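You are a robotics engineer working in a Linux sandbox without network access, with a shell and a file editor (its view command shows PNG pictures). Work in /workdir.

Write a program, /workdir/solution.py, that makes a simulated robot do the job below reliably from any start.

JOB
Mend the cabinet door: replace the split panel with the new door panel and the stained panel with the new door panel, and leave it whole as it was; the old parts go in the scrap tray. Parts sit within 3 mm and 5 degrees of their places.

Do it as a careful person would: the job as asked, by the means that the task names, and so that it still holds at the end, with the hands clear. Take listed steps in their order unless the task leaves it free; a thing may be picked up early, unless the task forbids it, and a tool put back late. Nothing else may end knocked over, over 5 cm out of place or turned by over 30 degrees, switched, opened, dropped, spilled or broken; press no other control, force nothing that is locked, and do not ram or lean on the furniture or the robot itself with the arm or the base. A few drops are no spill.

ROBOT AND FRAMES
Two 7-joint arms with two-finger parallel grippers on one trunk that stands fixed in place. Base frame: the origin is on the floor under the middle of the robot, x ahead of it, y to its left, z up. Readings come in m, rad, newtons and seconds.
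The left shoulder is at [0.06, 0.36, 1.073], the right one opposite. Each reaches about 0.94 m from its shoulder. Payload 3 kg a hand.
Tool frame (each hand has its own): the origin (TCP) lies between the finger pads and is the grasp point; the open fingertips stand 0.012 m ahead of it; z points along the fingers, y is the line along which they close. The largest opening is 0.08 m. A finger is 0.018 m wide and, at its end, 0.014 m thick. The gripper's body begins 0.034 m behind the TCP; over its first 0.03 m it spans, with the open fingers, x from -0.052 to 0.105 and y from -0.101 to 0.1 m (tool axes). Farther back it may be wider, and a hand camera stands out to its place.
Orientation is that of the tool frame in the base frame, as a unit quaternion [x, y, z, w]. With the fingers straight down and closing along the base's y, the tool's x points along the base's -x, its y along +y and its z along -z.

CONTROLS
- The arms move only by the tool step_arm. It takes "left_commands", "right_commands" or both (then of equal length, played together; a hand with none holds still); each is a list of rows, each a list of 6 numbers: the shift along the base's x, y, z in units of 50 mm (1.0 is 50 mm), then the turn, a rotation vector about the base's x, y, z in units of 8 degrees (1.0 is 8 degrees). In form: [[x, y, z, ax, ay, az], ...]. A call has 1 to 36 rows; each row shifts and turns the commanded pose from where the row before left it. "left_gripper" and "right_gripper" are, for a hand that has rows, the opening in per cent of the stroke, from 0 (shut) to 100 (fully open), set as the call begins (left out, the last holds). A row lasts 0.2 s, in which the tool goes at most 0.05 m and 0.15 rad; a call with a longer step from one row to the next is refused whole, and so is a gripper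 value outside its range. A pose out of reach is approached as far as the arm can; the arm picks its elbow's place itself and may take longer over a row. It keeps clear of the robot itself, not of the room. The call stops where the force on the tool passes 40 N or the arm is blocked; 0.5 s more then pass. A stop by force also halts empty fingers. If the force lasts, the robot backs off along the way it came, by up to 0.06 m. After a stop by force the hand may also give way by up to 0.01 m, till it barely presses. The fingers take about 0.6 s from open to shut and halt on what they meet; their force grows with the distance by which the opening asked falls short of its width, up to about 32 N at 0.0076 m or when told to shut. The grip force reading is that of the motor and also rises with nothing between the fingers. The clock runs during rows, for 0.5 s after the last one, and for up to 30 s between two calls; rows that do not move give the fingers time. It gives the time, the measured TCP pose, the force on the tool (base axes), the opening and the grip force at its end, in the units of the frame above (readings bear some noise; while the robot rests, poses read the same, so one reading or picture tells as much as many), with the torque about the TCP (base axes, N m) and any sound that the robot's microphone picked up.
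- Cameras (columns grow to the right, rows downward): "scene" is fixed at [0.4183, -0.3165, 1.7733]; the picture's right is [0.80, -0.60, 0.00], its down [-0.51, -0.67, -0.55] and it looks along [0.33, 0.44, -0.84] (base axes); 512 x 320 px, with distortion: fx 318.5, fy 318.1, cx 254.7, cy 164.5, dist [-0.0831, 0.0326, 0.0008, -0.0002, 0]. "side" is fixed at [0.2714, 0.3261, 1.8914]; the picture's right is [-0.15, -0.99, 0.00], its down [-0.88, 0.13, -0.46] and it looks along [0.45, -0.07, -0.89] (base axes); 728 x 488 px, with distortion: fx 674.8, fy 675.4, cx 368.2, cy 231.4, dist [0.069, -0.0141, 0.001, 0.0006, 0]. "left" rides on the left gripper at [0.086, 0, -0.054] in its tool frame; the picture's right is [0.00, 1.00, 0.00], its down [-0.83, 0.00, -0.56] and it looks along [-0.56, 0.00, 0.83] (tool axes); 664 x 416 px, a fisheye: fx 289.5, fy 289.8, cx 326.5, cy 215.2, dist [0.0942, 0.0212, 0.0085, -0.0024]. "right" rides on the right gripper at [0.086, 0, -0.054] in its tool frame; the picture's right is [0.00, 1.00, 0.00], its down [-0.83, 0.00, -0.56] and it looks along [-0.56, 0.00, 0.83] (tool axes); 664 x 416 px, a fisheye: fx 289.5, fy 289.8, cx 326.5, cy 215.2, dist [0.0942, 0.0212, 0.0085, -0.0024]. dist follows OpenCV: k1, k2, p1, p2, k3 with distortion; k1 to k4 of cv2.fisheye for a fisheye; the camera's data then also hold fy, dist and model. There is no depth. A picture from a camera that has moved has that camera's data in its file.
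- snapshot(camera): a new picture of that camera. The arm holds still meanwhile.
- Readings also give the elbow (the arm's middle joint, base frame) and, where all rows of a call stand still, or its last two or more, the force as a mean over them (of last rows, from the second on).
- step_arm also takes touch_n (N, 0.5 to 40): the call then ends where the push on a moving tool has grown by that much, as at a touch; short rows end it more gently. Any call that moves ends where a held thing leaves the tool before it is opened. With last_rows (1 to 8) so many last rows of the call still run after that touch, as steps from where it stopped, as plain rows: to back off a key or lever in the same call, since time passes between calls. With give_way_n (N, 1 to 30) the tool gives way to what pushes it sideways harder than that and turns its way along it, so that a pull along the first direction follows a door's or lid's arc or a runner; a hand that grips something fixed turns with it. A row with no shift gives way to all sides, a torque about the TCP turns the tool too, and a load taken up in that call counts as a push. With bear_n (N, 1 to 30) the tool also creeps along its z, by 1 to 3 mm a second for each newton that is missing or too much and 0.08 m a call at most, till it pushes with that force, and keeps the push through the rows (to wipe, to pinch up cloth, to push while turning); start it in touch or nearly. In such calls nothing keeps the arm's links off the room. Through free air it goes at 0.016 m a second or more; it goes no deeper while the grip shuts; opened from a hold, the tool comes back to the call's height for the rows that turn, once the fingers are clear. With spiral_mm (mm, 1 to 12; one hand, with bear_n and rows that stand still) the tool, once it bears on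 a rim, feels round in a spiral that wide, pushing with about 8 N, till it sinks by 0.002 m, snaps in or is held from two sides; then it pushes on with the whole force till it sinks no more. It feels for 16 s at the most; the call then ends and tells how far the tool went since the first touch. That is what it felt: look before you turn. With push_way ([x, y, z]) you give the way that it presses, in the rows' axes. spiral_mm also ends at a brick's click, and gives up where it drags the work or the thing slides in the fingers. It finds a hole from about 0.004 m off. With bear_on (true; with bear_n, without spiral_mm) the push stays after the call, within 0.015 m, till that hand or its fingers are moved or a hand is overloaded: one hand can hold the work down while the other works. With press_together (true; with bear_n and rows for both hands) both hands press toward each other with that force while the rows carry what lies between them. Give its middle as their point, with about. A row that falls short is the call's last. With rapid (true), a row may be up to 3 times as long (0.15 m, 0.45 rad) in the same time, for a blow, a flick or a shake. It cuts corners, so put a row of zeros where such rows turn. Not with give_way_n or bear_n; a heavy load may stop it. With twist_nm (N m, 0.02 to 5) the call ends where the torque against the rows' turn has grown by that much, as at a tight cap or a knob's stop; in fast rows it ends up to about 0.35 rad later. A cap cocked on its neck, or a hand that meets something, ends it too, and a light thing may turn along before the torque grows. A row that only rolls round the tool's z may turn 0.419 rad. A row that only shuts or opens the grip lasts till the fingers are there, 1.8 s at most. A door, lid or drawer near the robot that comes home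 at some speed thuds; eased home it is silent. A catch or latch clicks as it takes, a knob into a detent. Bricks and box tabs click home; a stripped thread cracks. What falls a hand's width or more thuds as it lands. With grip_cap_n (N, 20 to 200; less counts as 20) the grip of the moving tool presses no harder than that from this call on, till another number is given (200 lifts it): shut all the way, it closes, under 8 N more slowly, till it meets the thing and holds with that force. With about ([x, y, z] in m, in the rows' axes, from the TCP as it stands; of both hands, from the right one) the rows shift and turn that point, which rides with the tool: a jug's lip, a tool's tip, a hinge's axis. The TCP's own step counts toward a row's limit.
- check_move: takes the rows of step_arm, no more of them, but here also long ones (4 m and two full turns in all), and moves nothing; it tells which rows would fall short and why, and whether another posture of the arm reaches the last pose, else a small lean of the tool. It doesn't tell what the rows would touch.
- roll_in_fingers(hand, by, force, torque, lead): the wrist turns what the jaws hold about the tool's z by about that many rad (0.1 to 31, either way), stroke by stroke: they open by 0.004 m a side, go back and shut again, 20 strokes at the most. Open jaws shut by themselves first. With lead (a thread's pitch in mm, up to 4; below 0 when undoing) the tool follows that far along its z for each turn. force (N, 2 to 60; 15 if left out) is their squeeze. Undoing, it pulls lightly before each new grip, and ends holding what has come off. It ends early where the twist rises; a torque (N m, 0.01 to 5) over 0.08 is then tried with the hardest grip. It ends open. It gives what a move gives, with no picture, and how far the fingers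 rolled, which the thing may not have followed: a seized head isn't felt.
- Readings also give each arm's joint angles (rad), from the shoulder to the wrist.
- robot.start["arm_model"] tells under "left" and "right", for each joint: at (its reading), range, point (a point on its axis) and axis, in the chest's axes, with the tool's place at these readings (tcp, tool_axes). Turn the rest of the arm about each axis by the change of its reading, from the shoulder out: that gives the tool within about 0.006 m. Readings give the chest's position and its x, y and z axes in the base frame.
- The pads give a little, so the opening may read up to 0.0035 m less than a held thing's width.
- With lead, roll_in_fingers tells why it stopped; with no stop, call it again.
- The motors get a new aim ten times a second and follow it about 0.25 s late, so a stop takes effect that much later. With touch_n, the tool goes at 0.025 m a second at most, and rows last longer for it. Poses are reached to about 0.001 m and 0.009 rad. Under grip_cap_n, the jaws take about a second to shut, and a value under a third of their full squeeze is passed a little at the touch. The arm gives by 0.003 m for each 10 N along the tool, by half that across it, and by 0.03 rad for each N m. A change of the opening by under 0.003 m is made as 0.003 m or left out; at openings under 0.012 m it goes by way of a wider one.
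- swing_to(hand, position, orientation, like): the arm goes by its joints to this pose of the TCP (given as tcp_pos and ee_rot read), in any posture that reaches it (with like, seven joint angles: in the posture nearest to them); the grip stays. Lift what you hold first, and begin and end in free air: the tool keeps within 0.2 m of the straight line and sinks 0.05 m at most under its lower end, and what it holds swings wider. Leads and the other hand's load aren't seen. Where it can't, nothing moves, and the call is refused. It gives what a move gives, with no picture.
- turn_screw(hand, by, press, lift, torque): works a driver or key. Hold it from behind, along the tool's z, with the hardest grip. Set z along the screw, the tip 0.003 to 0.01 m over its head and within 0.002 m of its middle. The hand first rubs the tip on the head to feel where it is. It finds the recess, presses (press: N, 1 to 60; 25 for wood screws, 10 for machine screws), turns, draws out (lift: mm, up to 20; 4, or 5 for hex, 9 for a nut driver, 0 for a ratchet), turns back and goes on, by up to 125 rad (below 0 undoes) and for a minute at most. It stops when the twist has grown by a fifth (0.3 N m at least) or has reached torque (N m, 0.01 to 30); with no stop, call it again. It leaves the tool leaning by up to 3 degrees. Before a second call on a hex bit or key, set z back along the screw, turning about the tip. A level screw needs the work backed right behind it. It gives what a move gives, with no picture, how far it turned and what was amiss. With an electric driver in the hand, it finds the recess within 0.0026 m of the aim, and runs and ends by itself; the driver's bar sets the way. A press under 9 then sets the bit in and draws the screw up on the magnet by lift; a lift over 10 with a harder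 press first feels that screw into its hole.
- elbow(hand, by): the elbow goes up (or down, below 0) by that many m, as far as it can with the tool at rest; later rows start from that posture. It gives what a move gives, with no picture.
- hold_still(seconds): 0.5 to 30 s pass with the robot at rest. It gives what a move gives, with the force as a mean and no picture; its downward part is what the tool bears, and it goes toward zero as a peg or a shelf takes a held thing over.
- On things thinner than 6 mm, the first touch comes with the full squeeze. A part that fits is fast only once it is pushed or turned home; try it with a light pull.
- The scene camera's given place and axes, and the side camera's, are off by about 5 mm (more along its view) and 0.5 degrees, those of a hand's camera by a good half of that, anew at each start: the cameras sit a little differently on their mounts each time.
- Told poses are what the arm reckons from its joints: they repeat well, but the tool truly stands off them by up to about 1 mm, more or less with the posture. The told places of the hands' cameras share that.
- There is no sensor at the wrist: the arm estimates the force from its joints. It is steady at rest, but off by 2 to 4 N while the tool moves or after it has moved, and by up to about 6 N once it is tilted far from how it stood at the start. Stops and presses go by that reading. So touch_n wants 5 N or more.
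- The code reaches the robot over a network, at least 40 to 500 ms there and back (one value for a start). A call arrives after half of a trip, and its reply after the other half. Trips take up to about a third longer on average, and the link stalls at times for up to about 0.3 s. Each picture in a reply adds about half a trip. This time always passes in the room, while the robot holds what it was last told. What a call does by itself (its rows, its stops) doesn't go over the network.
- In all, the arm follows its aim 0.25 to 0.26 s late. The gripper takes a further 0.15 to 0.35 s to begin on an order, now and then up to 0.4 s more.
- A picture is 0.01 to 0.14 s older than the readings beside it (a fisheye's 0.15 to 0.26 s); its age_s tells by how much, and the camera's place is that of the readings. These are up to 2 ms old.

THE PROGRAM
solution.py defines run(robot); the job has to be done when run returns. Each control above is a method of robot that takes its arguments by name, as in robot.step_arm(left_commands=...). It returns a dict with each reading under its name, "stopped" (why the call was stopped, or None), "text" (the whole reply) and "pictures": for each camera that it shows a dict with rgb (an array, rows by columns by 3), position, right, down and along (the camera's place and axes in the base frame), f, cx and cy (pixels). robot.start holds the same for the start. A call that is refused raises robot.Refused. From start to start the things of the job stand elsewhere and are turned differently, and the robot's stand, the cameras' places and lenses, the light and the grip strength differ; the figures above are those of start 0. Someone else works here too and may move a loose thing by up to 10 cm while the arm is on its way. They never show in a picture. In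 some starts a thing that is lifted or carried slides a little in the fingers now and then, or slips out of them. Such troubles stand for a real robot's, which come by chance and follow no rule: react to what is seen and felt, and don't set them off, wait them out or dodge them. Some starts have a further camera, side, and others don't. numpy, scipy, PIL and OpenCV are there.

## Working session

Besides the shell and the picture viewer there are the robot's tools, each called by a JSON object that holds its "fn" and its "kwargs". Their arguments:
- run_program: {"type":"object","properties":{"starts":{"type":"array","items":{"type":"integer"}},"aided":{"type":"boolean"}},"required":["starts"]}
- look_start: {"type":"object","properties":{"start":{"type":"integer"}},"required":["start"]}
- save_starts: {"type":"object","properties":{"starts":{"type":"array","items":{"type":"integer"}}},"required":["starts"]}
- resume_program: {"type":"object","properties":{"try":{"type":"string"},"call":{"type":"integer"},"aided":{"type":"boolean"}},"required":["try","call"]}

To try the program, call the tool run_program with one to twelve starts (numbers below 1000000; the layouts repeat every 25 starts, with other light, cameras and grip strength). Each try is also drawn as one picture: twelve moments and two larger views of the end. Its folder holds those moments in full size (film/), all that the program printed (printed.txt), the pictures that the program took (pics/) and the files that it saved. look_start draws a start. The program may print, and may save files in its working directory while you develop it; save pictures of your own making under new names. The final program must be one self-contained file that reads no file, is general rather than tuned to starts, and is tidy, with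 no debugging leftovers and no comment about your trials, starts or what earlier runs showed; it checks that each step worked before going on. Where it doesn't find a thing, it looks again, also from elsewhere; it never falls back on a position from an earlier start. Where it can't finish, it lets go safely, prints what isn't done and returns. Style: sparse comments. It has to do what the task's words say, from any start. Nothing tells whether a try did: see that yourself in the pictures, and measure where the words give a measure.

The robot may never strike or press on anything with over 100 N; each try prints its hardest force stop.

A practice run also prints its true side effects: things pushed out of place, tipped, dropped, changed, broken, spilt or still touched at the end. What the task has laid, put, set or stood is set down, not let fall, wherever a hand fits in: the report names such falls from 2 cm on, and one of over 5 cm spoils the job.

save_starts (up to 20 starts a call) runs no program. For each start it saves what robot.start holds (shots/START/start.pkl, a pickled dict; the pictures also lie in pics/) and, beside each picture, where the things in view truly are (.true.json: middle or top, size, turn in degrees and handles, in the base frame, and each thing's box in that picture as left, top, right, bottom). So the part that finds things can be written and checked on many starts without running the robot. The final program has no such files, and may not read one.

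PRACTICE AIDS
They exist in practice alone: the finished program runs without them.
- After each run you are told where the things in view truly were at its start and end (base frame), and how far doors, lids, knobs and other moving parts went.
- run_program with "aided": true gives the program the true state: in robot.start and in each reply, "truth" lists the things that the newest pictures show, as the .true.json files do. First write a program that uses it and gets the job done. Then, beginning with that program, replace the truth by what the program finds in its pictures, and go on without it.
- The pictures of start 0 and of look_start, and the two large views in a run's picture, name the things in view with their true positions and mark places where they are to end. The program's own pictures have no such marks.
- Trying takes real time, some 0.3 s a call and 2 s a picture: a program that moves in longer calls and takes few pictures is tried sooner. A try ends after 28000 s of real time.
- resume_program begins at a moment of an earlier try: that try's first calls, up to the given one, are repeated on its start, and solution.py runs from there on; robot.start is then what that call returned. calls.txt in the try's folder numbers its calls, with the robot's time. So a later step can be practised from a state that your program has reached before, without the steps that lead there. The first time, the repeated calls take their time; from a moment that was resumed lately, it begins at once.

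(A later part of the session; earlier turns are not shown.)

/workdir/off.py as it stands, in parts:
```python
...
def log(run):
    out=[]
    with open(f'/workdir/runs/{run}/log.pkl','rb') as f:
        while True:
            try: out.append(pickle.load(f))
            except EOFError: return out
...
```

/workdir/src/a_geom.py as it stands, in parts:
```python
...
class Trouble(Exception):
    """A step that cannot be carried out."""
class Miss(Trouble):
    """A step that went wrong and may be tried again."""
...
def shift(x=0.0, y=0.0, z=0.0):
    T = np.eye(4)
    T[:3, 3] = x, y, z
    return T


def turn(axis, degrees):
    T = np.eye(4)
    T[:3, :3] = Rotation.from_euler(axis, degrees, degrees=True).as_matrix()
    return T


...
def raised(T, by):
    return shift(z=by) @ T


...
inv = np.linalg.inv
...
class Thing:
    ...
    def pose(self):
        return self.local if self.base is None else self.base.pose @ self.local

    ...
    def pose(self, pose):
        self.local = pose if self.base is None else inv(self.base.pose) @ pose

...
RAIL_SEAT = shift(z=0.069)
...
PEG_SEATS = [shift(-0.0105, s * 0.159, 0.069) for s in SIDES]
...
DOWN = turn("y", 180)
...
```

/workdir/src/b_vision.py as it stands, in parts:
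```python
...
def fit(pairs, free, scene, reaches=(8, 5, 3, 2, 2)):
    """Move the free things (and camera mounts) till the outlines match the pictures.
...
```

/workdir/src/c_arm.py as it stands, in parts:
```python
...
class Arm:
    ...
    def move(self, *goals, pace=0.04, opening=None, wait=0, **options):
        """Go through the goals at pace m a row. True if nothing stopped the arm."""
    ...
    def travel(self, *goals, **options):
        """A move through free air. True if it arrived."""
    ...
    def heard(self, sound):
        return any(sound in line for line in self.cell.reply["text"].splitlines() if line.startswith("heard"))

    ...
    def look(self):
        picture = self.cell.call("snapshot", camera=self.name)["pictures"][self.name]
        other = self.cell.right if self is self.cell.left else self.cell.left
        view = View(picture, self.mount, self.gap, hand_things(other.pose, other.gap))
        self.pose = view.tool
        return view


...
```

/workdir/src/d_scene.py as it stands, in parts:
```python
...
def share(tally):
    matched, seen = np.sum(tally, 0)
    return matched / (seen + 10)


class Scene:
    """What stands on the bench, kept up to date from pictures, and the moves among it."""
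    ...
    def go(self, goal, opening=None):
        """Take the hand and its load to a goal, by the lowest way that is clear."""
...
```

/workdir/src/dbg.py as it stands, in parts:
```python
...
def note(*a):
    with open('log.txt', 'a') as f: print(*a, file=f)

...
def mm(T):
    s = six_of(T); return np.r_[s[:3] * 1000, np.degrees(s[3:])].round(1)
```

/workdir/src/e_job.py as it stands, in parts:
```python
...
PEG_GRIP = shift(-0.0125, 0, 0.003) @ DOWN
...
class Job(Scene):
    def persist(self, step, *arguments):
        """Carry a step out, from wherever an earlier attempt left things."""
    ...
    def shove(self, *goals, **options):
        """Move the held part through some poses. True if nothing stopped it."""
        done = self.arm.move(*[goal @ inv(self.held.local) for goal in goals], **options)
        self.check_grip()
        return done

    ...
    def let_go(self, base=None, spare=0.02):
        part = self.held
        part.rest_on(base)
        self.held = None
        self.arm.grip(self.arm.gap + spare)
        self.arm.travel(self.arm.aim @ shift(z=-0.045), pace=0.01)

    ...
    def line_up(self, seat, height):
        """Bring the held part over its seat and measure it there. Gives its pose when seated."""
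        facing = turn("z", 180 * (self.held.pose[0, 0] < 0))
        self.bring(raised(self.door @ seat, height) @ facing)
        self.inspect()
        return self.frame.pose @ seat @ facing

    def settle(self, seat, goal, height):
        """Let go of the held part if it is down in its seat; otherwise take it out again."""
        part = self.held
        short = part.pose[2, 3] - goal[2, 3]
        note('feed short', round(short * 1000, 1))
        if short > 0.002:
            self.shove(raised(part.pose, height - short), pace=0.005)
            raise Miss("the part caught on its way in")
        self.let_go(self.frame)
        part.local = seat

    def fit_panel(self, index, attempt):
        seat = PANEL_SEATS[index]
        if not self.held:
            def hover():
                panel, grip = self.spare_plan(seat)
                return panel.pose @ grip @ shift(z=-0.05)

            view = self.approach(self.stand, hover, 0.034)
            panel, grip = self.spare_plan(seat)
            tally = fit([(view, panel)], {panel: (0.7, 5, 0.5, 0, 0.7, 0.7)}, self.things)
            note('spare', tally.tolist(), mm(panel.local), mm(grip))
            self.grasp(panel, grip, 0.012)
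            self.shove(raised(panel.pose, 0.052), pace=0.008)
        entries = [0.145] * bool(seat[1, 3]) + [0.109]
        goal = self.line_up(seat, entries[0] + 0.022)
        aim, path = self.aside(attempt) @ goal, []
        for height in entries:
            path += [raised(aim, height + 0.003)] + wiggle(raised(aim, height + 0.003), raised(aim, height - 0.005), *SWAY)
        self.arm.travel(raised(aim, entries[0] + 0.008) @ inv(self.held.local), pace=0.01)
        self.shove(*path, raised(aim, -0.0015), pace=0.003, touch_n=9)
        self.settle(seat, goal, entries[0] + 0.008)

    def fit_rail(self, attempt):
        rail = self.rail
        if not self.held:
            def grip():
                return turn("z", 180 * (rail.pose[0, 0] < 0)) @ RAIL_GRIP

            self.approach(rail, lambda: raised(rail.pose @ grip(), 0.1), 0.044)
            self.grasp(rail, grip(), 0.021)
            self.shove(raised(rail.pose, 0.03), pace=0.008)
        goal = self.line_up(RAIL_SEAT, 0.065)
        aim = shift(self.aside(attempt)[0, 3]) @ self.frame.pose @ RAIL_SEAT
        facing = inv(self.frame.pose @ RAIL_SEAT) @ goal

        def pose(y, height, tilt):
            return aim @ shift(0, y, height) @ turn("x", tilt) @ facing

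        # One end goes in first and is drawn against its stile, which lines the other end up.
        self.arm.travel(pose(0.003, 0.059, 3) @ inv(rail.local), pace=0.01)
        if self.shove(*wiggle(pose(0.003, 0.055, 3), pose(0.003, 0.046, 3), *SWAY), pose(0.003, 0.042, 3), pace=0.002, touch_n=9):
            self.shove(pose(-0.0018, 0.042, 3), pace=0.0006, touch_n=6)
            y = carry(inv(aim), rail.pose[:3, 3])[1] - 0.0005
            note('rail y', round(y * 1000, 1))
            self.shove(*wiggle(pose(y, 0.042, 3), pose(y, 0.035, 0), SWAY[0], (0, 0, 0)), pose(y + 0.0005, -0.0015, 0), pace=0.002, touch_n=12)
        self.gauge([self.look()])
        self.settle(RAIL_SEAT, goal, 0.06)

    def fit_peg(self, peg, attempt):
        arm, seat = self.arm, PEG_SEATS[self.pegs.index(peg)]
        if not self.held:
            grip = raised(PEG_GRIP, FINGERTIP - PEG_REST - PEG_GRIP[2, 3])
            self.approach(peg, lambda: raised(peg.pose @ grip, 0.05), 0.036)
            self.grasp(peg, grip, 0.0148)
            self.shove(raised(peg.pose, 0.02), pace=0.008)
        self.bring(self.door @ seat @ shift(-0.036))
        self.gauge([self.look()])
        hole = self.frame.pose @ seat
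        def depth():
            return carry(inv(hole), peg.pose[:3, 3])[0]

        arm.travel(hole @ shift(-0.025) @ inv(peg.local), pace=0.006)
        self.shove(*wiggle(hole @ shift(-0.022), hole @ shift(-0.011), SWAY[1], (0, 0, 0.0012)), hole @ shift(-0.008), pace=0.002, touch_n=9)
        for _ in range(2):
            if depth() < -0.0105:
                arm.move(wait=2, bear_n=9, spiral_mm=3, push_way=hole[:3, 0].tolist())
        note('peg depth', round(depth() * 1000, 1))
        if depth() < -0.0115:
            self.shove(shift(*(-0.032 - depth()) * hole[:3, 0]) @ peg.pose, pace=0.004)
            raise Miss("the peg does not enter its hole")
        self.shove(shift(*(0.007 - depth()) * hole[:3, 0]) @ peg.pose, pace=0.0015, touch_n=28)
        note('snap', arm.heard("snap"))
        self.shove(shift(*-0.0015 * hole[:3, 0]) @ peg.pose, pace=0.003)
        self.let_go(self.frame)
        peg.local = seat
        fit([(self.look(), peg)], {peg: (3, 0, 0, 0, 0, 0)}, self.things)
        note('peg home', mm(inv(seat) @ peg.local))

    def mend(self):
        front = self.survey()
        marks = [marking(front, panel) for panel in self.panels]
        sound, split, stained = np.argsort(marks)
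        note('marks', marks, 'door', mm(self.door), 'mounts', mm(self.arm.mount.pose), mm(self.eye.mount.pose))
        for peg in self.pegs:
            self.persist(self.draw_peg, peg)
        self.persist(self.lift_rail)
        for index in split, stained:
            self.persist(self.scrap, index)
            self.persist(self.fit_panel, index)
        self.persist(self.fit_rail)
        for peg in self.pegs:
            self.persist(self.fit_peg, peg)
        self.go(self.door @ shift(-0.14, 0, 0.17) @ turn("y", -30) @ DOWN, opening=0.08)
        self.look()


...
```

```bash
cd /workdir && sed -n '/^#39 /,/^#44 /p' runs/016_start4/log.txt | cut -c1-200; sed -n '/^#39 /,/^#44 /p' runs/016_start7/log.txt | cut -c1-200;  sed -n '/^#108 /,/^#116 /p' runs/013_start2/log.txt | cut -c1-200; sed -n '/^#122 /,/^#143 /p' runs/016_start1/log.txt | cut -c1-250; python3 - <<'E'
from off import *
L=log('016_start1'); print(L[127]['text']); print(L[127]['args'])
E
```

```text
#39 84s travel:553<grasp:850<lift_rail:909 l [0.7102, 0.2406, 0.9417] F [-1.7, 1.3, -0.8] g 0.044
#40 86s grasp:851<lift_rail:909<persist:835 l [0.7111, 0.2399, 0.912] F [-0.2, 1.5, 2.3] g 0.044
#41 89s grip:568<grasp:851<lift_rail:909 l [0.7111, 0.2401, 0.9123] F [-0.6, 1.1, 2.6] g 0.0211
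#42 92s shove:860<lift_rail:910<persist:835 l [0.7108, 0.2406, 0.9674] F [-1.5, -0.6, -2.0] g 0.0211
#43 95s travel:553<go:672<bring:865 l [0.5878, 0.2407, 0.7868] F [-0.7, -1.2, -1.9] g 0.0211
gauge 0.86 1 [  0.3  -0.1 -11.2  -0.2   0.2  -0. ]
#45 98s set_down:884<lift_rail:912<persist:835 l [0.5875, 0.2405, 0.7737] F [-1.1, -0.8, 0.7] g 0.0211
#46 100s grip:568<let_go:871<set_down:886 l [0.5875, 0.2406, 0.7736] F [-1.0, -0.7, 2.1] g 0.041
#47 102s travel:553<let_go:872<set_down:886 l [0.5871, 0.2411, 0.8184] F [-1.8, 2.1, 1.2] g 0.041
#48 110s travel:553<go:672<scrap:952 l [0.7104, 0.3226, 0.947] F [-0.4, 0.9, 0.7] g 0.034
#50 112s travel:553<grasp:850<scrap:954 l [0.7089, 0.3239, 0.9074] F [-1.7, 2.2, 2.8] g 0.034
#51 115s grasp:851<scrap:954<persist:835 l [0.7101, 0.3242, 0.8762] F [-1.3, 1.3, 2.8] g 0.034
#52 117s grip:568<grasp:851<scrap:954 l [0.7099, 0.3237, 0.8766] F [-1.1, 1.1, 3.1] g 0.0116
#53 122s shove:860<scrap:955<persist:835 l [0.7095, 0.3238, 1.0431] F [-0.3, 1.1, 0.6] g 0.0116
#54 125s travel:553<inspect:808<scrap:957 r [0.53, 0.1214, 1.1213] F [1.6, 3.2, -0.6] g 0.0801
#57 130s travel:553<inspect:810<scrap:957 r [0.3596, -0.26, 1.1205] F [0.0, 3.3, -0.1] g 0.0801
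eye [[315, 338], [25, 44], [25, 44]] [ 1.3  1.6 -1.2 -0.1  0.   0.1]
gauge 0.75 2 [-0.3 -1.6  1.7  0.4 -0.3 -0.4]
locate scrap 0.029 [58.  0.  6.  0.  0.  0.]
#58 138s travel:553<go:672<approach:768 l [0.7559, -0.0704, 0.9045] F [-0.6, -0.6, -2.1] g 0.0114
locate scrap 0.029 [58.  0.  6.  0.  0. -0.]
#60 142s scrap:960<persist:835<mend:1090 l [0.7561, -0.0708, 0.8368] F [-0.4, -0.7, -0.9] g 0.0114
#61 144s scrap:961<persist:835<mend:1090 l [0.7559, -0.0704, 0.8275] F [-1.3, 0.9, 3.1] g 0.0114
#62 146s scrap:966<persist:835<mend:1090 l [0.7562, -0.0706, 0.8274] F [0.4, -0.8, -1.2] g 0.0304
#63 147s scrap:966<persist:835<mend:1090 l [0.7562, -0.0707, 0.8274] F [0.4, -0.7, -1.2] g 0.0554
#64 148s scrap:966<persist:835<mend:1090 l [0.7562, -0.0707, 0.8273] F [0.3, -0.8, -1.4] g 0.0801
#65 153s scrap:967<persist:835<mend:1090 l [0.7226, -0.0744, 0.7888] F [-0.5, -0.8, -0.4] g 0.0801
#66 155s travel:553<scrap:969<persist:835 l [0.7228, -0.0742, 0.8784] F [-2.5, -0.1, -1.1] g 0.0801
#68 162s travel:553<go:672<approach:768 l [0.6267, 0.5287, 0.8872] F [-0.9, 2.2, 1.7] g 0.0337
spare [[99, 134]] [30.   0.5 62.5 -0.  -0.   0. ] [   0.     0.    36.5  121.  -121.    12.7]
#70 164s travel:553<grasp:850<fit_panel:1014 l [0.6279, 0.5322, 0.8665] F [0.4, -0.2, 0.9] g 0.0337
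#71 167s grasp:851<fit_panel:1014<persist:835 l [0.6318, 0.5382, 0.8374] F [0.5, -1.2, 2.0] g 0.0337
#72 169s grip:568<grasp:851<fit_panel:1014 l [0.6318, 0.5382, 0.8373] F [0.6, -1.5, 2.0] g 0.0116
#73 171s shove:860<fit_panel:1015<persist:835 l [0.6322, 0.5389, 0.8887] F [-0.9, 0.6, -1.4] g 0.0116
#74 175s travel:553<go:672<bring:865 l [0.711, 0.3422, 1.0435] F [-0.8, 1.4, -0.5] g 0.0116
#75 178s travel:553<inspect:808<line_up:989 r [0.5302, 0.1215, 1.123] F [0.3, 2.5, -1.3] g 0.0801
#78 183s travel:553<inspect:810<line_up:989 r [0.3592, -0.26, 1.1206] F [0.3, 2.7, -0.2] g 0.0801
eye [[312, 338], [26, 44], [25, 44]] [ 1.3  1.6 -1.1 -0.1  0.1  0.1]
gauge 0.77 1 [ 0.2  1.8  2.6 -0.9 -0.   0. ]
#79 184s travel:553<fit_panel:1021<persist:835 l [0.711, 0.3459, 1.0272] F [-1.0, 0.0, -0.1] g 0.0116
#80 191s shove:860<fit_panel:1022<persist:835 l [0.7107, 0.3456, 0.9934] F [-0.8, 0.5, -2.7] g 0.0116
#81 198s shove:860<fit_panel:1022<persist:835 l [0.7105, 0.3453, 0.9587] F [-0.9, 1.0, -0.6] g 0.0116
#82 205s shove:860<fit_panel:1022<persist:835 l [0.7105, 0.3445, 0.8765] F [-1.2, -2.1, 1.9] g 0.0116 stopped in row 30 (left hand): the force on the tool changed by as much as was asked; the commande
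feed short 2.2
#83 212s shove:860<settle:998<fit_panel:1023 l [0.7107, 0.3449, 1.028] F [-1.2, -0.7, -1.3] g 0.0116
MISS fit_panel the part caught on its way in
#84 214s travel:553<go:672<bring:865 l [0.7106, 0.345, 1.0423] F [-1.5, -0.2, -2.1] g 0.0116
#85 217s travel:553<inspect:808<line_up:989 r [0.5297, 0.1219, 1.1237] F [1.3, 2.4, -1.2] g 0.0801
#88 221s travel:553<inspect:810<line_up:989 r [0.3603, -0.2592, 1.1207] F [1.9, 2.0, -1.1] g 0.0801
eye [[312, 338], [25, 44], [24, 44]] [ 1.2  1.5 -1.  -0.1  0.1  0.2]
gauge 0.76 1 [ 0.  -0.8  0.8 -0.4  0.1 -0.1]
#89 223s travel:553<fit_panel:1021<persist:835 l [0.7115, 0.3444, 1.027] F [-0.3, -1.0, -1.0] g 0.0116
#90 230s shove:860<fit_panel:1022<persist:835 l [0.7109, 0.3448, 0.993] F [-0.5, -1.2, -0.1] g 0.0116
#91 237s shove:860<fit_panel:1022<persist:835 l [0.711, 0.3452, 0.9587] F [0.4, -2.2, -0.7] g 0.0116
#92 244s shove:860<fit_panel:1022<persist:835 l [0.7104, 0.3436, 0.8762] F [-1.3, 0.0, 0.2] g 0.0116 stopped in row 30 (left hand): the force on the tool changed by as much as was asked; the commanded
feed short 2.7
#93 251s shove:860<settle:998<fit_panel:1023 l [0.7112, 0.3446, 1.0253] F [0.2, 1.1, -2.7] g 0.0116
MISS fit_panel the part caught on its way in
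#94 252s travel:553<go:672<bring:865 l [0.7117, 0.3444, 1.0389] F [-1.3, 0.2, -2.6] g 0.0116
#95 254s travel:553<go:672<bring:865 l [0.7107, 0.3447, 1.0407] F [-0.7, 0.9, -2.0] g 0.0116
#96 257s travel:553<inspect:808<line_up:989 r [0.5312, 0.121, 1.1227] F [0.7, 2.7, -2.9] g 0.0801
#99 262s travel:553<inspect:810<line_up:989 r [0.3609, -0.2604, 1.1203] F [1.2, 3.6, 0.3] g 0.0801
eye [[314, 337], [25, 44], [26, 44]] [ 1.3  1.5 -1.  -0.2  0.1  0.1]
gauge 0.77 1 [ 0.1 -0.1  0.1 -0.2  0.  -0.1]
#100 263s travel:553<fit_panel:1021<persist:835 l [0.7097, 0.3466, 1.0262] F [-1.0, 0.4, 0.4] g 0.0116
#101 270s shove:860<fit_panel:1022<persist:835 l [0.7097, 0.3472, 0.9933] F [-0.1, 0.0, 0.5] g 0.0116
#102 276s shove:860<fit_panel:1022<persist:835 l [0.7103, 0.3458, 0.9781] F [-1.2, -1.4, -1.5] g 0.0116 stopped in row 27 (left hand): the force on the tool changed by as much as was asked; the comman
feed short 104.6
#103 279s shove:860<settle:998<fit_panel:1023 l [0.71, 0.3476, 1.026] F [-1.2, -1.1, -1.9] g 0.0116
MISS fit_panel the part caught on its way in
#104 280s travel:553<go:672<bring:865 l [0.7102, 0.3447, 1.0414] F [-1.1, 0.1, 0.9] g 0.0116
#105 284s travel:553<inspect:808<line_up:989 r [0.5301, 0.1215, 1.1233] F [0.1, 3.5, 0.3] g 0.0801
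#108 288s travel:553<inspect:810<line_up:989 r [0.3592, -0.2601, 1.12] F [1.4, 2.8, -2.2] g 0.0801
eye [[309, 338], [26, 44], [27, 44]] [ 1.4  1.6 -1.2 -0.1  0.   0.1]
gauge 0.75 1 [-0.   1.2 -0.2  0.4  0.  -0.1]
#109 290s travel:553<fit_panel:1021<persist:835 l [0.7092, 0.3455, 1.0261] F [-1.2, -0.1, -0.1] g 0.0116
#110 297s shove:860<fit_panel:1022<persist:835 l [0.7095, 0.345, 0.9934] F [0.2, 0.1, -0.4] g 0.0116
#111 304s shove:860<fit_panel:1022<persist:835 l [0.7093, 0.345, 0.9585] F [0.8, -0.7, 0.1] g 0.0116
#112 311s shove:860<fit_panel:1022<persist:835 l [0.71, 0.3446, 0.8762] F [-0.2, 0.3, 2.3] g 0.0116 stopped in row 30 (left hand): the force on the tool changed by as much as was asked; the commanded 
feed short 2.5
#113 318s shove:860<settle:998<fit_panel:1023 l [0.7093, 0.3452, 1.0276] F [-2.3, 0.5, -1.4] g 0.0116
MISS fit_panel the part caught on its way in
#114 319s travel:553<go:672<bring:865 l [0.7103, 0.3454, 1.0411] F [-1.0, -0.8, -1.2] g 0.0116
#115 322s travel:553<inspect:808<line_up:989 r [0.5299, 0.1215, 1.1232] F [1.9, 3.1, -1.9] g 0.0801
#118 327s travel:553<inspect:810<line_up:989 r [0.3593, -0.2601, 1.1197] F [1.9, 2.2, -1.0] g 0.0801
eye [[314, 338], [24, 44], [31, 44]] [ 1.4  1.8 -1.3  0.  -0.   0.1]
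gauge 0.75 3 [-0.1  0.2 -0.2  0.4  0.1 -0.1]
#119 328s travel:553<fit_panel:1021<persist:835 l [0.7115, 0.3462, 1.0277] F [-0.1, -0.1, -0.7] g 0.0116
#120 336s shove:860<fit_panel:1022<persist:835 l [0.711, 0.3461, 0.9941] F [-1.9, -1.2, -0.4] g 0.0116
#121 342s shove:860<fit_panel:1022<persist:835 l [0.7108, 0.345, 0.9783] F [-2.7, -0.1, -2.0] g 0.0116 stopped in row 28 (left hand): the force on the tool changed by as much as was asked; the command
feed short 104.3
#122 345s shove:860<settle:998<fit_panel:1023 l [0.7106, 0.3455, 1.0273] F [-0.8, 0.9, 0.0] g 0.0116
MISS fit_panel the part caught on its way in
#39 92s travel:553<grasp:850<lift_rail:909 l [0.7101, 0.2893, 0.9424] F [0.8, 0.1, 2.1] g 0.0439
#40 95s grasp:851<lift_rail:909<persist:835 l [0.7102, 0.2899, 0.913] F [-0.8, 1.0, 3.8] g 0.0439
#41 97s grip:568<grasp:851<lift_rail:909 l [0.7105, 0.2898, 0.9132] F [-0.7, 3.8, 3.4] g 0.0211
#42 100s shove:860<lift_rail:910<persist:835 l [0.7103, 0.2896, 0.968] F [1.1, 0.0, -2.4] g 0.0211
#43 104s travel:553<go:672<bring:865 l [0.5874, 0.2893, 0.7877] F [-0.1, 0.5, 0.0] g 0.0211
gauge 0.88 1 [  0.1  -0.  -11.6  -0.3   0.1   0. ]
#45 107s set_down:884<lift_rail:912<persist:835 l [0.5873, 0.2889, 0.7748] F [0.1, 0.7, 1.1] g 0.0211
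#46 109s grip:568<let_go:871<set_down:886 l [0.5874, 0.2889, 0.7748] F [0.6, 1.4, 1.8] g 0.041
#47 112s travel:553<let_go:872<set_down:886 l [0.5872, 0.2888, 0.8197] F [-0.9, 0.1, -1.3] g 0.041
#48 120s travel:553<go:672<scrap:952 l [0.71, 0.3711, 0.9476] F [-1.1, -1.0, 0.7] g 0.0341
#50 122s travel:553<grasp:850<scrap:954 l [0.7094, 0.3724, 0.9073] F [2.5, 0.6, 0.7] g 0.0341
#51 125s grasp:851<scrap:954<persist:835 l [0.7092, 0.3725, 0.8777] F [-0.5, 0.0, 2.2] g 0.0341
#52 127s grip:568<grasp:851<scrap:954 l [0.7092, 0.3724, 0.8779] F [0.3, -0.2, 1.8] g 0.0115
#53 133s shove:860<scrap:955<persist:835 l [0.7091, 0.3722, 1.0439] F [0.7, 0.8, -1.6] g 0.0115
#54 137s travel:553<inspect:808<scrap:957 r [0.5297, 0.1703, 1.1219] F [-1.2, 0.3, -1.4] g 0.0799
#57 142s travel:553<inspect:810<scrap:957 r [0.3598, -0.2604, 1.1196] F [0.9, 1.3, -1.6] g 0.0799
eye [[304, 338], [26, 44], [25, 44]] [-1.3  2.9  0.9 -0.1  0.   0.4]
gauge 0.65 50 [ 0.3 -0.4  0.9  0.5 -0.1  0.1]
locate scrap 0.029 [58. 47.  6.  0.  0. -0.]
#58 149s travel:553<go:672<approach:768 l [0.7343, 0.1343, 1.0639] F [-0.3, -1.3, -0.2] g 0.0115
#59 154s travel:553<go:672<approach:768 l [0.751, -0.0341, 0.9063] F [2.0, -0.6, 2.2] g 0.0115
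#60 155s travel:553<go:672<approach:768 l [0.7503, -0.0331, 0.9059] F [0.5, -0.5, 2.3] g 0.0115
locate scrap 0.029 [58. 47.  6.  0.  0.  0.]
#62 160s scrap:960<persist:835<mend:1090 l [0.7493, -0.0332, 0.8378] F [-0.6, -0.7, 0.3] g 0.0115
#63 162s scrap:961<persist:835<mend:1090 l [0.75, -0.0331, 0.8259] F [0.8, 1.3, 1.9] g 0.0115
#64 163s scrap:966<persist:835<mend:1090 l [0.75, -0.0329, 0.8257] F [0.3, 0.4, 1.9] g 0.0305
#65 165s scrap:966<persist:835<mend:1090 l [0.75, -0.0328, 0.8257] F [0.3, 0.4, 1.9] g 0.0554
#66 166s scrap:966<persist:835<mend:1090 l [0.75, -0.0328, 0.8256] F [0.4, 0.4, 1.8] g 0.0799
#67 171s scrap:967<persist:835<mend:1090 l [0.7159, -0.0261, 0.7883] F [0.1, 0.2, 0.7] g 0.0799
#68 174s travel:553<scrap:969<persist:835 l [0.7164, -0.0258, 0.8781] F [0.8, -1.1, -1.0] g 0.0799
#70 181s travel:553<go:672<approach:768 l [0.6509, 0.6007, 0.8872] F [0.1, -0.1, 1.9] g 0.0341
spare [[100, 128]] [-30.   -0.4  62.4   0.    0.   -0.2] [   0.     0.    36.5 -121.  -121.   -12.7]
#72 184s travel:553<grasp:850<fit_panel:1014 l [0.6502, 0.6039, 0.867] F [0.3, -1.2, 1.6] g 0.0341
#73 186s grasp:851<fit_panel:1014<persist:835 l [0.6483, 0.6095, 0.837] F [1.1, 0.1, 2.6] g 0.0341
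#74 189s grip:568<grasp:851<fit_panel:1014 l [0.6483, 0.6096, 0.8371] F [1.2, 0.1, 2.7] g 0.0115
#75 191s shove:860<fit_panel:1015<persist:835 l [0.6489, 0.6092, 0.8891] F [-0.8, 0.1, -2.2] g 0.0115
#76 195s travel:553<go:672<bring:865 l [0.7107, 0.3908, 1.0445] F [-0.1, -0.6, 0.3] g 0.0115
#77 199s travel:553<inspect:808<line_up:989 r [0.5296, 0.1705, 1.1235] F [-0.1, 0.8, -2.5] g 0.0799
#80 204s travel:553<inspect:810<line_up:989 r [0.3596, -0.2604, 1.1201] F [-0.5, 1.7, -1.1] g 0.0799
eye [[309, 338], [24, 44], [25, 44]] [-1.   3.8  1.5  0.1  0.1  0.6]
gauge 0.68 39 [-0.2  0.2  3.7  0.5 -0.3 -0. ]
#81 208s travel:553<fit_panel:1021<persist:835 l [0.7104, 0.3927, 1.0269] F [0.5, 0.9, -0.2] g 0.0115
#82 215s shove:860<fit_panel:1022<persist:835 l [0.7109, 0.3928, 0.9938] F [0.7, 0.0, 1.5] g 0.0115
#83 222s shove:860<fit_panel:1022<persist:835 l [0.7107, 0.3929, 0.9589] F [0.7, 0.1, 2.0] g 0.0115
#84 229s shove:860<fit_panel:1022<persist:835 l [0.7106, 0.3926, 0.8761] F [-0.6, -0.1, 4.0] g 0.0115 stopped in row 30 (left hand): the force on the tool changed by as much as was asked; the commande
feed short 2.2
#85 237s shove:860<settle:998<fit_panel:1023 l [0.7105, 0.3931, 1.0281] F [-0.3, -0.5, -0.5] g 0.0115
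MISS fit_panel the part caught on its way in
#86 238s travel:553<go:672<bring:865 l [0.7104, 0.3918, 1.0417] F [-0.1, 0.8, 1.0] g 0.0115
#87 242s travel:553<inspect:808<line_up:989 r [0.5295, 0.1702, 1.1235] F [-0.6, 0.9, -1.7] g 0.0799
#90 247s travel:553<inspect:810<line_up:989 r [0.3592, -0.2596, 1.1195] F [-0.9, -0.3, -1.9] g 0.0799
eye [[299, 338], [26, 44], [22, 44]] [-0.8  3.9  1.4  0.2 -0.1  0.5]
gauge 0.69 30 [-0.1 -1.  -0.6  0.2 -0.   0. ]
#91 250s travel:553<fit_panel:1021<persist:835 l [0.7109, 0.3924, 1.0279] F [0.4, -0.3, 1.9] g 0.0115
#92 257s shove:860<fit_panel:1022<persist:835 l [0.7113, 0.3921, 0.994] F [-0.1, -1.9, 1.6] g 0.0115
#93 264s shove:860<fit_panel:1022<persist:835 l [0.7109, 0.3923, 0.9596] F [0.2, -0.6, 3.0] g 0.0115
#94 271s shove:860<fit_panel:1022<persist:835 l [0.711, 0.3912, 0.876] F [0.8, -1.3, 7.1] g 0.0115
feed short 1.5
#95 274s grip:568<let_go:871<settle:1000 l [0.7109, 0.391, 0.876] F [2.3, -0.9, 1.4] g 0.0314
#96 276s travel:553<let_go:872<settle:1000 l [0.7112, 0.3828, 0.9166] F [-0.3, -1.3, -0.3] g 0.0314
#97 278s travel:553<go:672<scrap:952 l [0.7094, 0.2898, 0.9475] F [1.0, 1.7, -0.8] g 0.0346
#99 281s travel:553<grasp:850<scrap:954 l [0.7102, 0.2903, 0.9073] F [0.9, 1.0, 2.9] g 0.0346
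#100 284s grasp:851<scrap:954<persist:835 l [0.71, 0.2904, 0.8779] F [0.7, 1.3, 3.6] g 0.0346
#101 286s grip:568<grasp:851<scrap:954 l [0.71, 0.2905, 0.8781] F [0.9, 1.4, 3.7] g 0.0115
#102 291s shove:860<scrap:955<persist:835 l [0.7099, 0.2903, 1.0069] F [-0.4, 0.3, -3.4] g 0.0115
#103 294s travel:553<inspect:808<scrap:957 r [0.5296, 0.17, 1.0852] F [0.4, 2.0, -2.3] g 0.0799
#106 300s travel:553<inspect:810<scrap:957 r [0.3593, -0.2596, 1.1203] F [-1.8, 1.9, -1.8] g 0.0799
eye [[304, 339], [26, 44], [23, 44]] [-1.   3.8  1.4  0.1 -0.   0.5]
gauge 0.76 2 [-0.2 -1.   1.1  0.  -0.2  0.1]
locate scrap 0.029 [ 58. -47.   6.   0.   0.   0.]
#107 305s travel:553<go:672<approach:768 l [0.7254, -0.1413, 0.905] F [1.4, 0.0, -0.3] g 0.0115
locate scrap 0.029 [ 58. -47.   6.   0.   0.   0.]
#109 310s scrap:960<persist:835<mend:1090 l [0.7247, -0.1419, 0.8373] F [1.8, 0.1, 2.3] g 0.0115
#110 312s scrap:961<persist:835<mend:1090 l [0.7252, -0.142, 0.8262] F [0.2, 0.6, 4.2] g 0.0115
#111 313s scrap:966<persist:835<mend:1090 l [0.7252, -0.142, 0.8249] F [-1.0, 0.6, 0.8] g 0.0305
#112 315s scrap:966<persist:835<mend:1090 l [0.7251, -0.1421, 0.825] F [-1.0, 0.6, 0.7] g 0.0554
#113 316s scrap:966<persist:835<mend:1090 l [0.7251, -0.142, 0.825] F [-1.1, 0.7, 0.8] g 0.0799
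#114 321s scrap:967<persist:835<mend:1090 l [0.6916, -0.1347, 0.7879] F [2.7, -0.3, 2.3] g 0.0799
#115 324s travel:553<scrap:969<persist:835 l [0.6914, -0.1345, 0.8779] F [2.2, -0.5, -0.8] g 0.0799
#117 332s travel:553<go:672<approach:768 l [0.7092, 0.6199, 0.8866] F [1.7, -1.2, 2.0] g 0.0341
spare [[100, 129]] [30.  -0.6 62.5 -0.  -0.1  0. ] [   0.     0.    36.5 -121.  -121.   -12.7]
#119 334s travel:553<grasp:850<fit_panel:1014 l [0.7081, 0.6229, 0.8664] F [1.3, 0.7, 1.6] g 0.0341
#120 336s grasp:851<fit_panel:1014<persist:835 l [0.7056, 0.6288, 0.8378] F [1.8, -2.2, 3.5] g 0.0341
#121 339s grip:568<grasp:851<fit_panel:1014 l [0.7055, 0.6288, 0.8382] F [1.8, 0.3, 2.4] g 0.0115
#122 341s shove:860<fit_panel:1015<persist:835 l [0.7053, 0.6292, 0.8905] F [0.7, 0.0, -2.0] g 0.0115
#123 346s travel:553<go:672<bring:865 l [0.7099, 0.29, 1.0085] F [1.1, -0.1, -0.2] g 0.0115
#124 350s travel:553<inspect:808<line_up:989 r [0.5298, 0.1705, 1.0867] F [0.5, 1.4, -1.7] g 0.0799
#127 355s travel:553<inspect:810<line_up:989 r [0.3596, -0.2603, 1.1195] F [1.7, 1.2, -2.3] g 0.0799
eye [[292, 339], [24, 44], [22, 44]] [-0.8  4.4  1.6  0.2 -0.   0.4]
gauge 0.74 4 [-0.3 -0.2  2.1  0.4 -0.1  0.2]
#128 357s travel:553<fit_panel:1021<persist:835 l [0.7103, 0.2906, 0.9924] F [0.0, 0.0, 2.1] g 0.0115
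#129 364s shove:860<fit_panel:1022<persist:835 l [0.7104, 0.2911, 0.9617] F [0.2, 1.0, 2.9] g 0.0115
#130 371s shove:860<fit_panel:1022<persist:835 l [0.7105, 0.2901, 0.877] F [-1.3, 0.6, 5.1] g 0.0115
feed short 1.6
#131 373s grip:568<let_go:871<settle:1000 l [0.7104, 0.2898, 0.877] F [-0.4, 0.7, 1.5] g 0.0314
#132 375s travel:553<let_go:872<settle:1000 l [0.7102, 0.2818, 0.9188] F [-1.6, 0.2, -0.9] g 0.0314
#133 379s travel:553<go:672<approach:768 l [0.5871, 0.2903, 0.8623] F [-0.1, 1.4, 1.4] g 0.0434
#135 382s travel:553<grasp:850<fit_rail:1032 l [0.5864, 0.29, 0.7924] F [1.1, 0.6, 3.0] g 0.0434
#136 385s grasp:851<fit_rail:1032<persist:835 l [0.5877, 0.2902, 0.7616] F [0.8, 0.3, 3.2] g 0.0434
#137 387s grip:568<grasp:851<fit_rail:1032 l [0.5877, 0.2901, 0.7618] F [0.4, 1.4, 2.5] g 0.0211
#138 389s shove:860<fit_rail:1033<persist:835 l [0.5879, 0.2895, 0.7918] F [0.6, 0.8, -2.6] g 0.0211
#139 393s travel:553<go:672<bring:865 l [0.7104, 0.2897, 0.9771] F [1.6, 1.3, -2.2] g 0.0211
#140 397s travel:553<inspect:808<line_up:989 r [0.5297, 0.1703, 1.0905] F [-0.3, 1.6, -1.8] g 0.0799
#143 402s travel:553<inspect:810<line_up:989 r [0.3595, -0.2608, 1.1197] F [0.6, 1.7, -0.9] g 0.0799
eye [[259, 301], [27, 44], [24, 44]] [-1.   4.5  1.6  0.2  0.   0.3]
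gauge 0.81 1 [ 0.1  0.5  1.8 -0.3 -0.   0. ]
#144 404s travel:553<fit_rail:1042<persist:835 l [0.7109, 0.2924, 0.9697] F [0.8, 0.4, -0.8] g 0.0211
#145 410s shove:860<fit_rail:1043<persist:835 l [0.7099, 0.2919, 0.9526] F [-0.7, 0.4, 0.8] g 0.0211
#146 412s shove:860<fit_rail:1044<persist:835 l [0.7096, 0.2886, 0.9527] F [-0.2, 4.2, 0.8] g 0.0211
rail y -1.2
#147 418s shove:860<fit_rail:1047<persist:835 l [0.7106, 0.2884, 0.9465] F [-1.3, 3.4, 1.0] g 0.0211
#148 423s shove:860<fit_rail:1047<persist:835 l [0.71, 0.2884, 0.9116] F [0.3, 1.7, 4.3] g 0.0211
gauge 0.84 1 [ 0.   0.  -0.4 -0.   0.   0. ]
feed short -0.4
#150 426s grip:568<let_go:871<settle:1000 l [0.7101, 0.2884, 0.9116] F [-0.3, -0.9, 2.5] g 0.041
#151 428s travel:553<let_go:872<settle:1000 l [0.7094, 0.2871, 0.9552] F [-0.7, -1.2, -0.4] g 0.041
#152 430s travel:553<let_go:872<settle:1000 l [0.71, 0.2886, 0.9539] F [0.3, -1.0, 0.0] g 0.041
#153 436s travel:553<go:672<approach:768 l [0.6183, 0.4101, 0.8025] F [2.0, -0.2, 1.1] g 0.036
#155 438s travel:553<grasp:850<fit_peg:1056 l [0.6161, 0.4077, 0.7827] F [1.8, 1.6, 2.7] g 0.036
#156 441s grasp:851<fit_peg:1056<persist:835 l [0.6168, 0.4079, 0.7528] F [0.3, 1.7, 3.6] g 0.036
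#157 443s grip:568<grasp:851<fit_peg:1056 l [0.6165, 0.4078, 0.7529] F [1.8, -0.7, 3.1] g 0.0134
#158 445s shove:860<fit_peg:1057<persist:835 l [0.6164, 0.4076, 0.7726] F [1.5, 1.3, 0.3] g 0.0134
#159 448s travel:553<go:672<bring:865 l [0.6507, 0.4493, 0.9171] F [2.5, -0.2, 0.0] g 0.0134
gauge 0.76 1 [-0.1  0.   0.6 -0.  -0.4 -0. ]
#161 450s travel:553<fit_peg:1064<persist:835 l [0.6616, 0.4479, 0.9161] F [-0.5, -0.7, 1.4] g 0.0134
#162 456s shove:860<fit_peg:1065<persist:835 l [0.6778, 0.448, 0.916] F [-6.2, 0.9, 3.4] g 0.0134
peg depth -9.1
#163 459s shove:860<fit_peg:1073<persist:835 l [0.6878, 0.4479, 0.915] F [-21.1, -1.9, 6.2] g 0.0134
snap False
#164 461s shove:860<fit_peg:1075<persist:835 l [0.6867, 0.4476, 0.9149] F [-1.0, 2.3, 0.8] g 0.0134
#165 463s grip:568<let_go:871<fit_peg:1076 l [0.6866, 0.4476, 0.9149] F [-0.6, 1.4, 1.8] g 0.0336
#166 465s travel:553<let_go:872<fit_peg:1076 l [0.6876, 0.4479, 0.9595] F [-0.1, -0.4, -0.4] g 0.0336
peg home [-5.  0.  0.  0.  0.  0.]
#168 470s travel:553<go:672<approach:768 l [0.6178, 0.1701, 0.8033] F [1.0, 0.9, 1.7] g 0.0365
locate brown [(np.float64(0.47), array([0.63 , 0.179])), (np.float64(0.46), array([0.63 , 0.179])), (np.float64(0.14), array([0.629, 0.183]))]
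#170 479s travel:553<go:672<hunt:759 l [0.7407, 0.1398, 1.0697] F [0.6, 1.7, 1.7] g 0.0365
locate brown [(np.float64(0.83), array([0.631, 0.18 ])), (np.float64(0.52), array([ 0.971, -0.197])), (np.float64(0.49), array([ 0.971, -0.199]))]
#172 488s travel:553<go:672<approach:768 l [0.6186, 0.1805, 0.8029] F [-0.1, 1.8, 1.6] g 0.0365
locate brown [(np.float64(0.63), array([0.63, 0.18])), (np.float64(0.17), array([0.644, 0.178])), (np.float64(0.04), array([0.655, 0.193]))]
#174 493s travel:553<grasp:850<fit_peg:1056 l [0.617, 0.1802, 0.7831] F [0.1, -0.5, 1.7] g 0.0365
#175 495s grasp:851<fit_peg:1056<persist:835 l [0.6172, 0.1805, 0.7531] F [1.8, 1.3, 1.1] g 0.0365
#176 498s grip:568<grasp:851<fit_peg:1056 l [0.617, 0.1805, 0.7527] F [1.4, 1.5, 0.9] g 0.0134
#177 499s shove:860<fit_peg:1057<persist:835 l [0.6173, 0.1805, 0.7725] F [0.7, 1.7, -1.5] g 0.0134
#178 502s travel:553<go:672<bring:865 l [0.6513, 0.131, 0.9165] F [0.5, 1.1, 1.5] g 0.0134
gauge 0.75 3 [ 1.5  0.   0.4 -0.  -0.7 -0. ]
#180 505s travel:553<fit_peg:1064<persist:835 l [0.6592, 0.1305, 0.9159] F [-0.1, 1.5, 0.4] g 0.0134
#181 511s shove:860<fit_peg:1065<persist:835 l [0.6757, 0.13, 0.9168] F [-1.2, 0.8, 1.8] g 0.0134
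peg depth -9.1
#182 514s shove:860<fit_peg:1073<persist:835 l [0.6878, 0.13, 0.9158] F [-15.6, 1.9, 1.3] g 0.0134 heard: snap
snap True
#183 515s shove:860<fit_peg:1075<persist:835 l [0.6868, 0.13, 0.9158] F [-1.5, 0.2, 1.1] g 0.0134
#184 518s grip:568<let_go:871<fit_peg:1076 l [0.6868, 0.13, 0.9158] F [-0.9, -0.4, 0.5] g 0.0336
#185 520s travel:553<let_go:872<fit_peg:1076 l [0.6876, 0.13, 0.9604] F [-0.4, 1.0, 0.4] g 0.0336
peg home [ 0.1  0.  -0.  -0.  -0.  -0. ]
#187 523s travel:553<go:672<mend:1095 l [0.5712, 0.2902, 1.0118] F [1.6, -1.1, 0.5] g 0.0797
#108 262s travel:546<go:659<approach:753 l [0.742, 0.5461, 0.8859] F [0.1, -0.8, 1.0] g 0.0343
spare [[116, 139]] [30.1  0.3 62.4  0.   0.1  0. ] [   0.     0.    36.5 -121.  -121.   -12.7]
#110 264s travel:546<grasp:827<fit_panel:988 l [0.7433, 0.5506, 0.8667] F [-0.5, 0.2, 3.0] g 0.0343
#111 266s grasp:828<fit_panel:988<persist:816 l [0.7457, 0.5567, 0.8375] F [-0.9, -1.0, 0.0] g 0.0343
#112 268s grip:555<grasp:828<fit_panel:988 l [0.7457, 0.557, 0.8374] F [-0.8, 0.0, 0.1] g 0.0115
#113 271s shove:837<fit_panel:989<persist:816 l [0.7454, 0.5563, 0.8894] F [-0.6, 0.4, -1.1] g 0.0048
#114 275s travel:546<go:659<bring:842 l [0.7101, 0.2912, 1.0069] F [-1.4, 4.6, 16.3] g 0.005
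#115 276s travel:546<go:659<bring:842 l [0.7109, 0.293, 1.006] F [-2.8, 8.8, 29.4] g 0.005
#116 278s travel:546<go:659<bring:842 l [0.7117, 0.292, 1.0053] F [-1.8, 0.2, 0.8] g 0.005 stopped in row 2 (left hand): the force on the tool passed its limit at 44 N (the readings are from after the
#122 296s travel:553<go:672<approach:768 l [0.5864, 0.2893, 0.8624] F [1.3, 1.2, -0.4] g 0.0442
#124 299s travel:553<grasp:850<fit_rail:1032 l [0.5876, 0.2857, 0.7919] F [1.0, 1.5, -0.3] g 0.0442
#125 301s grasp:851<fit_rail:1032<persist:835 l [0.5877, 0.286, 0.7621] F [-0.2, 1.2, 2.4] g 0.0442
#126 303s grip:568<grasp:851<fit_rail:1032 l [0.5877, 0.2859, 0.7622] F [-0.5, 1.3, 2.3] g 0.0209
#127 305s shove:860<fit_rail:1033<persist:835 l [0.5876, 0.2859, 0.7924] F [0.4, 0.3, -3.3] g 0.0209
#128 306s travel:553<go:672<bring:865 l [0.5875, 0.2861, 0.8881] F [1.4, 1.9, -1.2] g 0.0 stopped in row 4 (left hand): the held thing left the tool; the commanded pose is now the measured one
#129 308s go:674<bring:865<line_up:988 l [0.587, 0.2862, 0.9181] F [0.3, 0.2, -2.1] g 0.0
MISS fit_rail a part slipped out of the fingers
#130 309s travel:553<go:672<approach:768 l [0.5862, 0.286, 1.0181] F [-0.1, 1.5, -1.1] g 0.0436
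locate red [(np.float64(0.34), array([0.601, 0.31 ])), (np.float64(0.34), array([0.6  , 0.286])), (np.float64(0.16), array([0.589, 0.343]))]
#132 314s travel:553<go:672<hunt:759 l [0.6103, 0.2887, 1.0693] F [-1.4, 1.6, -1.5] g 0.0436
locate red [(np.float64(0.2), array([0.591, 0.272])), (np.float64(0.21), array([0.59 , 0.278])), (np.float64(0.32), array([0.584, 0.291]))]
#134 319s travel:553<go:672<hunt:759 l [0.7387, 0.3882, 1.0692] F [-0.9, 0.7, -0.6] g 0.0436
locate red [(np.float64(0.31), array([0.596, 0.286])), (np.float64(0.31), array([0.595, 0.286])), (np.float64(0.3), array([0.591, 0.247]))]
#136 323s travel:553<go:672<hunt:759 l [0.7407, 0.1383, 1.0696] F [-0.1, 3.0, -0.4] g 0.0436
locate red [(np.float64(0.26), array([0.586, 0.292])), (np.float64(0.39), array([0.6  , 0.287])), (np.float64(0.28), array([0.591, 0.291]))]
#138 328s travel:553<go:672<hunt:759 l [0.6108, 0.0088, 1.0691] F [1.2, 1.0, -0.5] g 0.0436
locate red [(np.float64(0.17), array([0.586, 0.289])), (np.float64(0.22), array([0.589, 0.286])), (np.float64(0.36), array([0.581, 0.289]))]
#140 333s travel:553<go:672<hunt:759 l [0.6094, 0.5688, 1.0688] F [-0.8, 0.8, -0.7] g 0.0436
locate red [(np.float64(0.26), array([0.592, 0.283])), (np.float64(0.16), array([0.592, 0.314])), (np.float64(0.2), array([0.593, 0.23 ]))]
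#142 338s travel:553<go:672<hunt:759 l [0.739, 0.6187, 1.069] F [-0.2, 1.1, -0.2] g 0.0436
locate red [(np.float64(0.43), array([0.594, 0.291])), (np.float64(0.46), array([0.598, 0.3  ])), (np.float64(0.4), array([0.596, 0.32 ]))]
clock: 306.4
left_tcp_pos: [0.5875, 0.2861, 0.8881]
left_ee_rot: [0.709, 0.705, -0.001, -0.001]
left_contact_force: [1.4, 1.9, -1.2]
left_ft_torque: [-0.13, 0.25, -0.22]
left_finger_gap: 0.0
left_grasp_force: 30.2
left_joint angles: [-0.768, 0.389, 0.897, 2.264, -0.487, 0.688, -1.098]
left_elbow: [0.2249, 0.43, 1.3459]
right_tcp_pos: [0.3609, -0.2592, 1.1199]
right_ee_rot: [-0.171, 0.97, 0.029, 0.171]
right_contact_force: [2.3, -1.1, 0.3]
right_ft_torque: [-0.06, 0.28, 0.16]
right_finger_gap: 0.0801
right_grasp_force: 0.1
right_joint angles: [0.361, -1.031, -0.04, 2.869, -0.037, 0.955, 0.002]
right_elbow: [-0.1531, -0.444, 1.306]
left joints allow a turn about the tool's z of: [2.967, -3.491]
chest position: [0.0, 0.0, 1.0732]
chest axes: [[1.0, 0.0, -0.0001], [0.0, 1.0, -0.0002], [0.0001, 0.0002, 1.0]]
stopped in row 4 (left hand): the held thing left the tool; the commanded pose is now the measured one
{'left_commands': [[0.0, 0.0, 0.25498275977907575, 0.0, 0.0, 0.0], [0.0, 0.0, 0.6374568994476892, 0.0, 0.0, 0.0], [0.0, 0.0, 0.6374568994476892, 0.0, 0.0, 0.0], [0.0, 0.0, 0.6374568994476892, 0.0, 0.0, 0.0], [0.0, 0.0, 0.6374568994476892, 0.0, 0.0, 0.0], [0.0, 0.0, 0.6374568994476892, 0.0, 0.0, 0.0], [0.0, 0.0, 0.25498275977907575, 0.0, 0.0, 0.0], [0.2572940830540698, 0.006768715264236649, 0.0, -0.0010650216105310942, -0.001067623556657111, 0.006104866245535479], [0.6432352076351744, 0.01692178816059162, 0.0, -0.0026625540263277353, -0.002669058891642777, 0.015262165613838695], [0.6432352076351744, 0.01692178816059162, 0.0, -0.0026625540263277353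, -0.002669058891642777, 0.015262165613838695], [0.6432352076351744, 0.01692178816059162, 0.0, -0.0026625540263277353, -0.002669058891642777, 0.015262165613838695], [0.2572940830540698, 0.006768715264236649, 0.0, -0.0010650216105310942, -0.001067623556657111, 0.006104866245535479], [0.0, 0.0, 0.0, 0.0, 0.0, 0.0], [0.0, 0.0, 0.0, 0.0, 0.0, 0.0]]}
```

```bash
cd /workdir && python3 - <<'E'
import re
p='src/e_job.py'; s=open(p).read()
s=s.replace('''    def settle(self, seat, goal, height):
        """Let go''','''    def settle(self, seat, goal, height, slack):
        """Let go''').replace("if short > 0.002:","if short > slack:")
s=s.replace("self.settle(seat, goal, entries[0] + 0.008)","self.settle(seat, goal, entries[0] + 0.008, 0.0045)").replace("self.settle(RAIL_SEAT, goal, 0.06)","self.settle(RAIL_SEAT, goal, 0.06, 0.002)")
s=s.replace("goal = self.line_up(seat, entries[0] + 0.022)","goal = self.line_up(seat, entries[0] + 0.03)")
old=s[s.index("        self.shove(shift(*(0.007 - depth())"):s.index("    def mend(self):")]
new='''        self.shove(shift(*(0.003 - depth()) * hole[:3, 0]) @ peg.pose, pace=0.0015, touch_n=12)
        note('snap', arm.heard("snap"))
        self.shove(shift(*-0.0015 * hole[:3, 0]) @ peg.pose, pace=0.003)
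        self.let_go(self.frame)

    def standing_out(self, peg):
        """How far a peg in the door stands out of its seat, as seen from above it."""
        seat, view, found = PEG_SEATS[self.pegs.index(peg)], self.look(), []
        for out in 0, 0.005, 0.01, 0.015:
            peg.local = seat @ shift(-out)
            found.append((share(fit([(view, peg)], {peg: (3, 0, 0, 0, 0, 0)}, self.things)), peg.local))
        score, peg.local = max(found, key=lambda f: f[0])
        note('peg out', round(score, 2), mm(inv(seat) @ peg.local)[0])
        return seat[0, 3] - peg.local[0, 3]

    def press_peg(self, peg, attempt):
        """Press a peg home with the side of the shut fingers."""
        arm, seat = self.arm, PEG_SEATS[self.pegs.index(peg)]
        home = self.door @ seat @ shift(-0.029, 0, 0.003)
        out = self.standing_out(peg)
        self.go(home @ shift(-out - 0.008, 0, 0.03) @ DOWN, opening=0)
        arm.move(home @ shift(-out - 0.008) @ DOWN, pace=0.004, touch_n=8)
        arm.move(home @ shift(0.009) @ DOWN, pace=0.0015, touch_n=28)
        note('snap', arm.heard("snap"))
        arm.travel(home @ shift(-out - 0.006) @ DOWN, pace=0.005)
        self.go(raised(self.door @ seat @ PEG_GRIP, 0.045), opening=0.036)
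        if self.standing_out(peg) > 0.0015:
            raise Miss("a peg does not go home")

'''
s=s.replace(old,new).replace('''            self.persist(self.fit_peg, peg)
''','''            self.persist(self.fit_peg, peg)
            self.persist(self.press_peg, peg)
''')
open(p,'w').write(s)
open('src/z_dev.py','w').write('''

# ---- development only: on a drop, take pictures and stop
class _Done(Exception): pass
_cg = Scene.check_grip
def _dev_cg(self):
    part = self.held
    try: _cg(self)
    except Miss:
        note('DROP', part.solids[0].colour, mm(part.pose))
        self.arm.travel(shift(*self.arm.aim[:2, 3], 1.07) @ self.arm.aim @ shift() if 0 else raised(self.arm.aim, 1.07 - self.arm.aim[2, 3]), opening=0.08)
        self.arm.look()
        y = part.pose[1, 3]
        for x, dy, yaw in (0.6, 0, 0), (0.72, -0.1, -90), (0.72, 0.1, 60):
            self.arm.travel(shift(x, y + dy, 1.05) @ turn("z", yaw) @ DOWN); self.arm.look()
        raise Trouble("dropped")
Scene.check_grip = _dev_cg
''')
E
echo './build.sh a_geom.py b_vision.py c_arm.py dbg.py d_scene.py e_job.py "$@"' > mk.sh; ./mk.sh z_dev.py && echo ok
```

```text
ok
```

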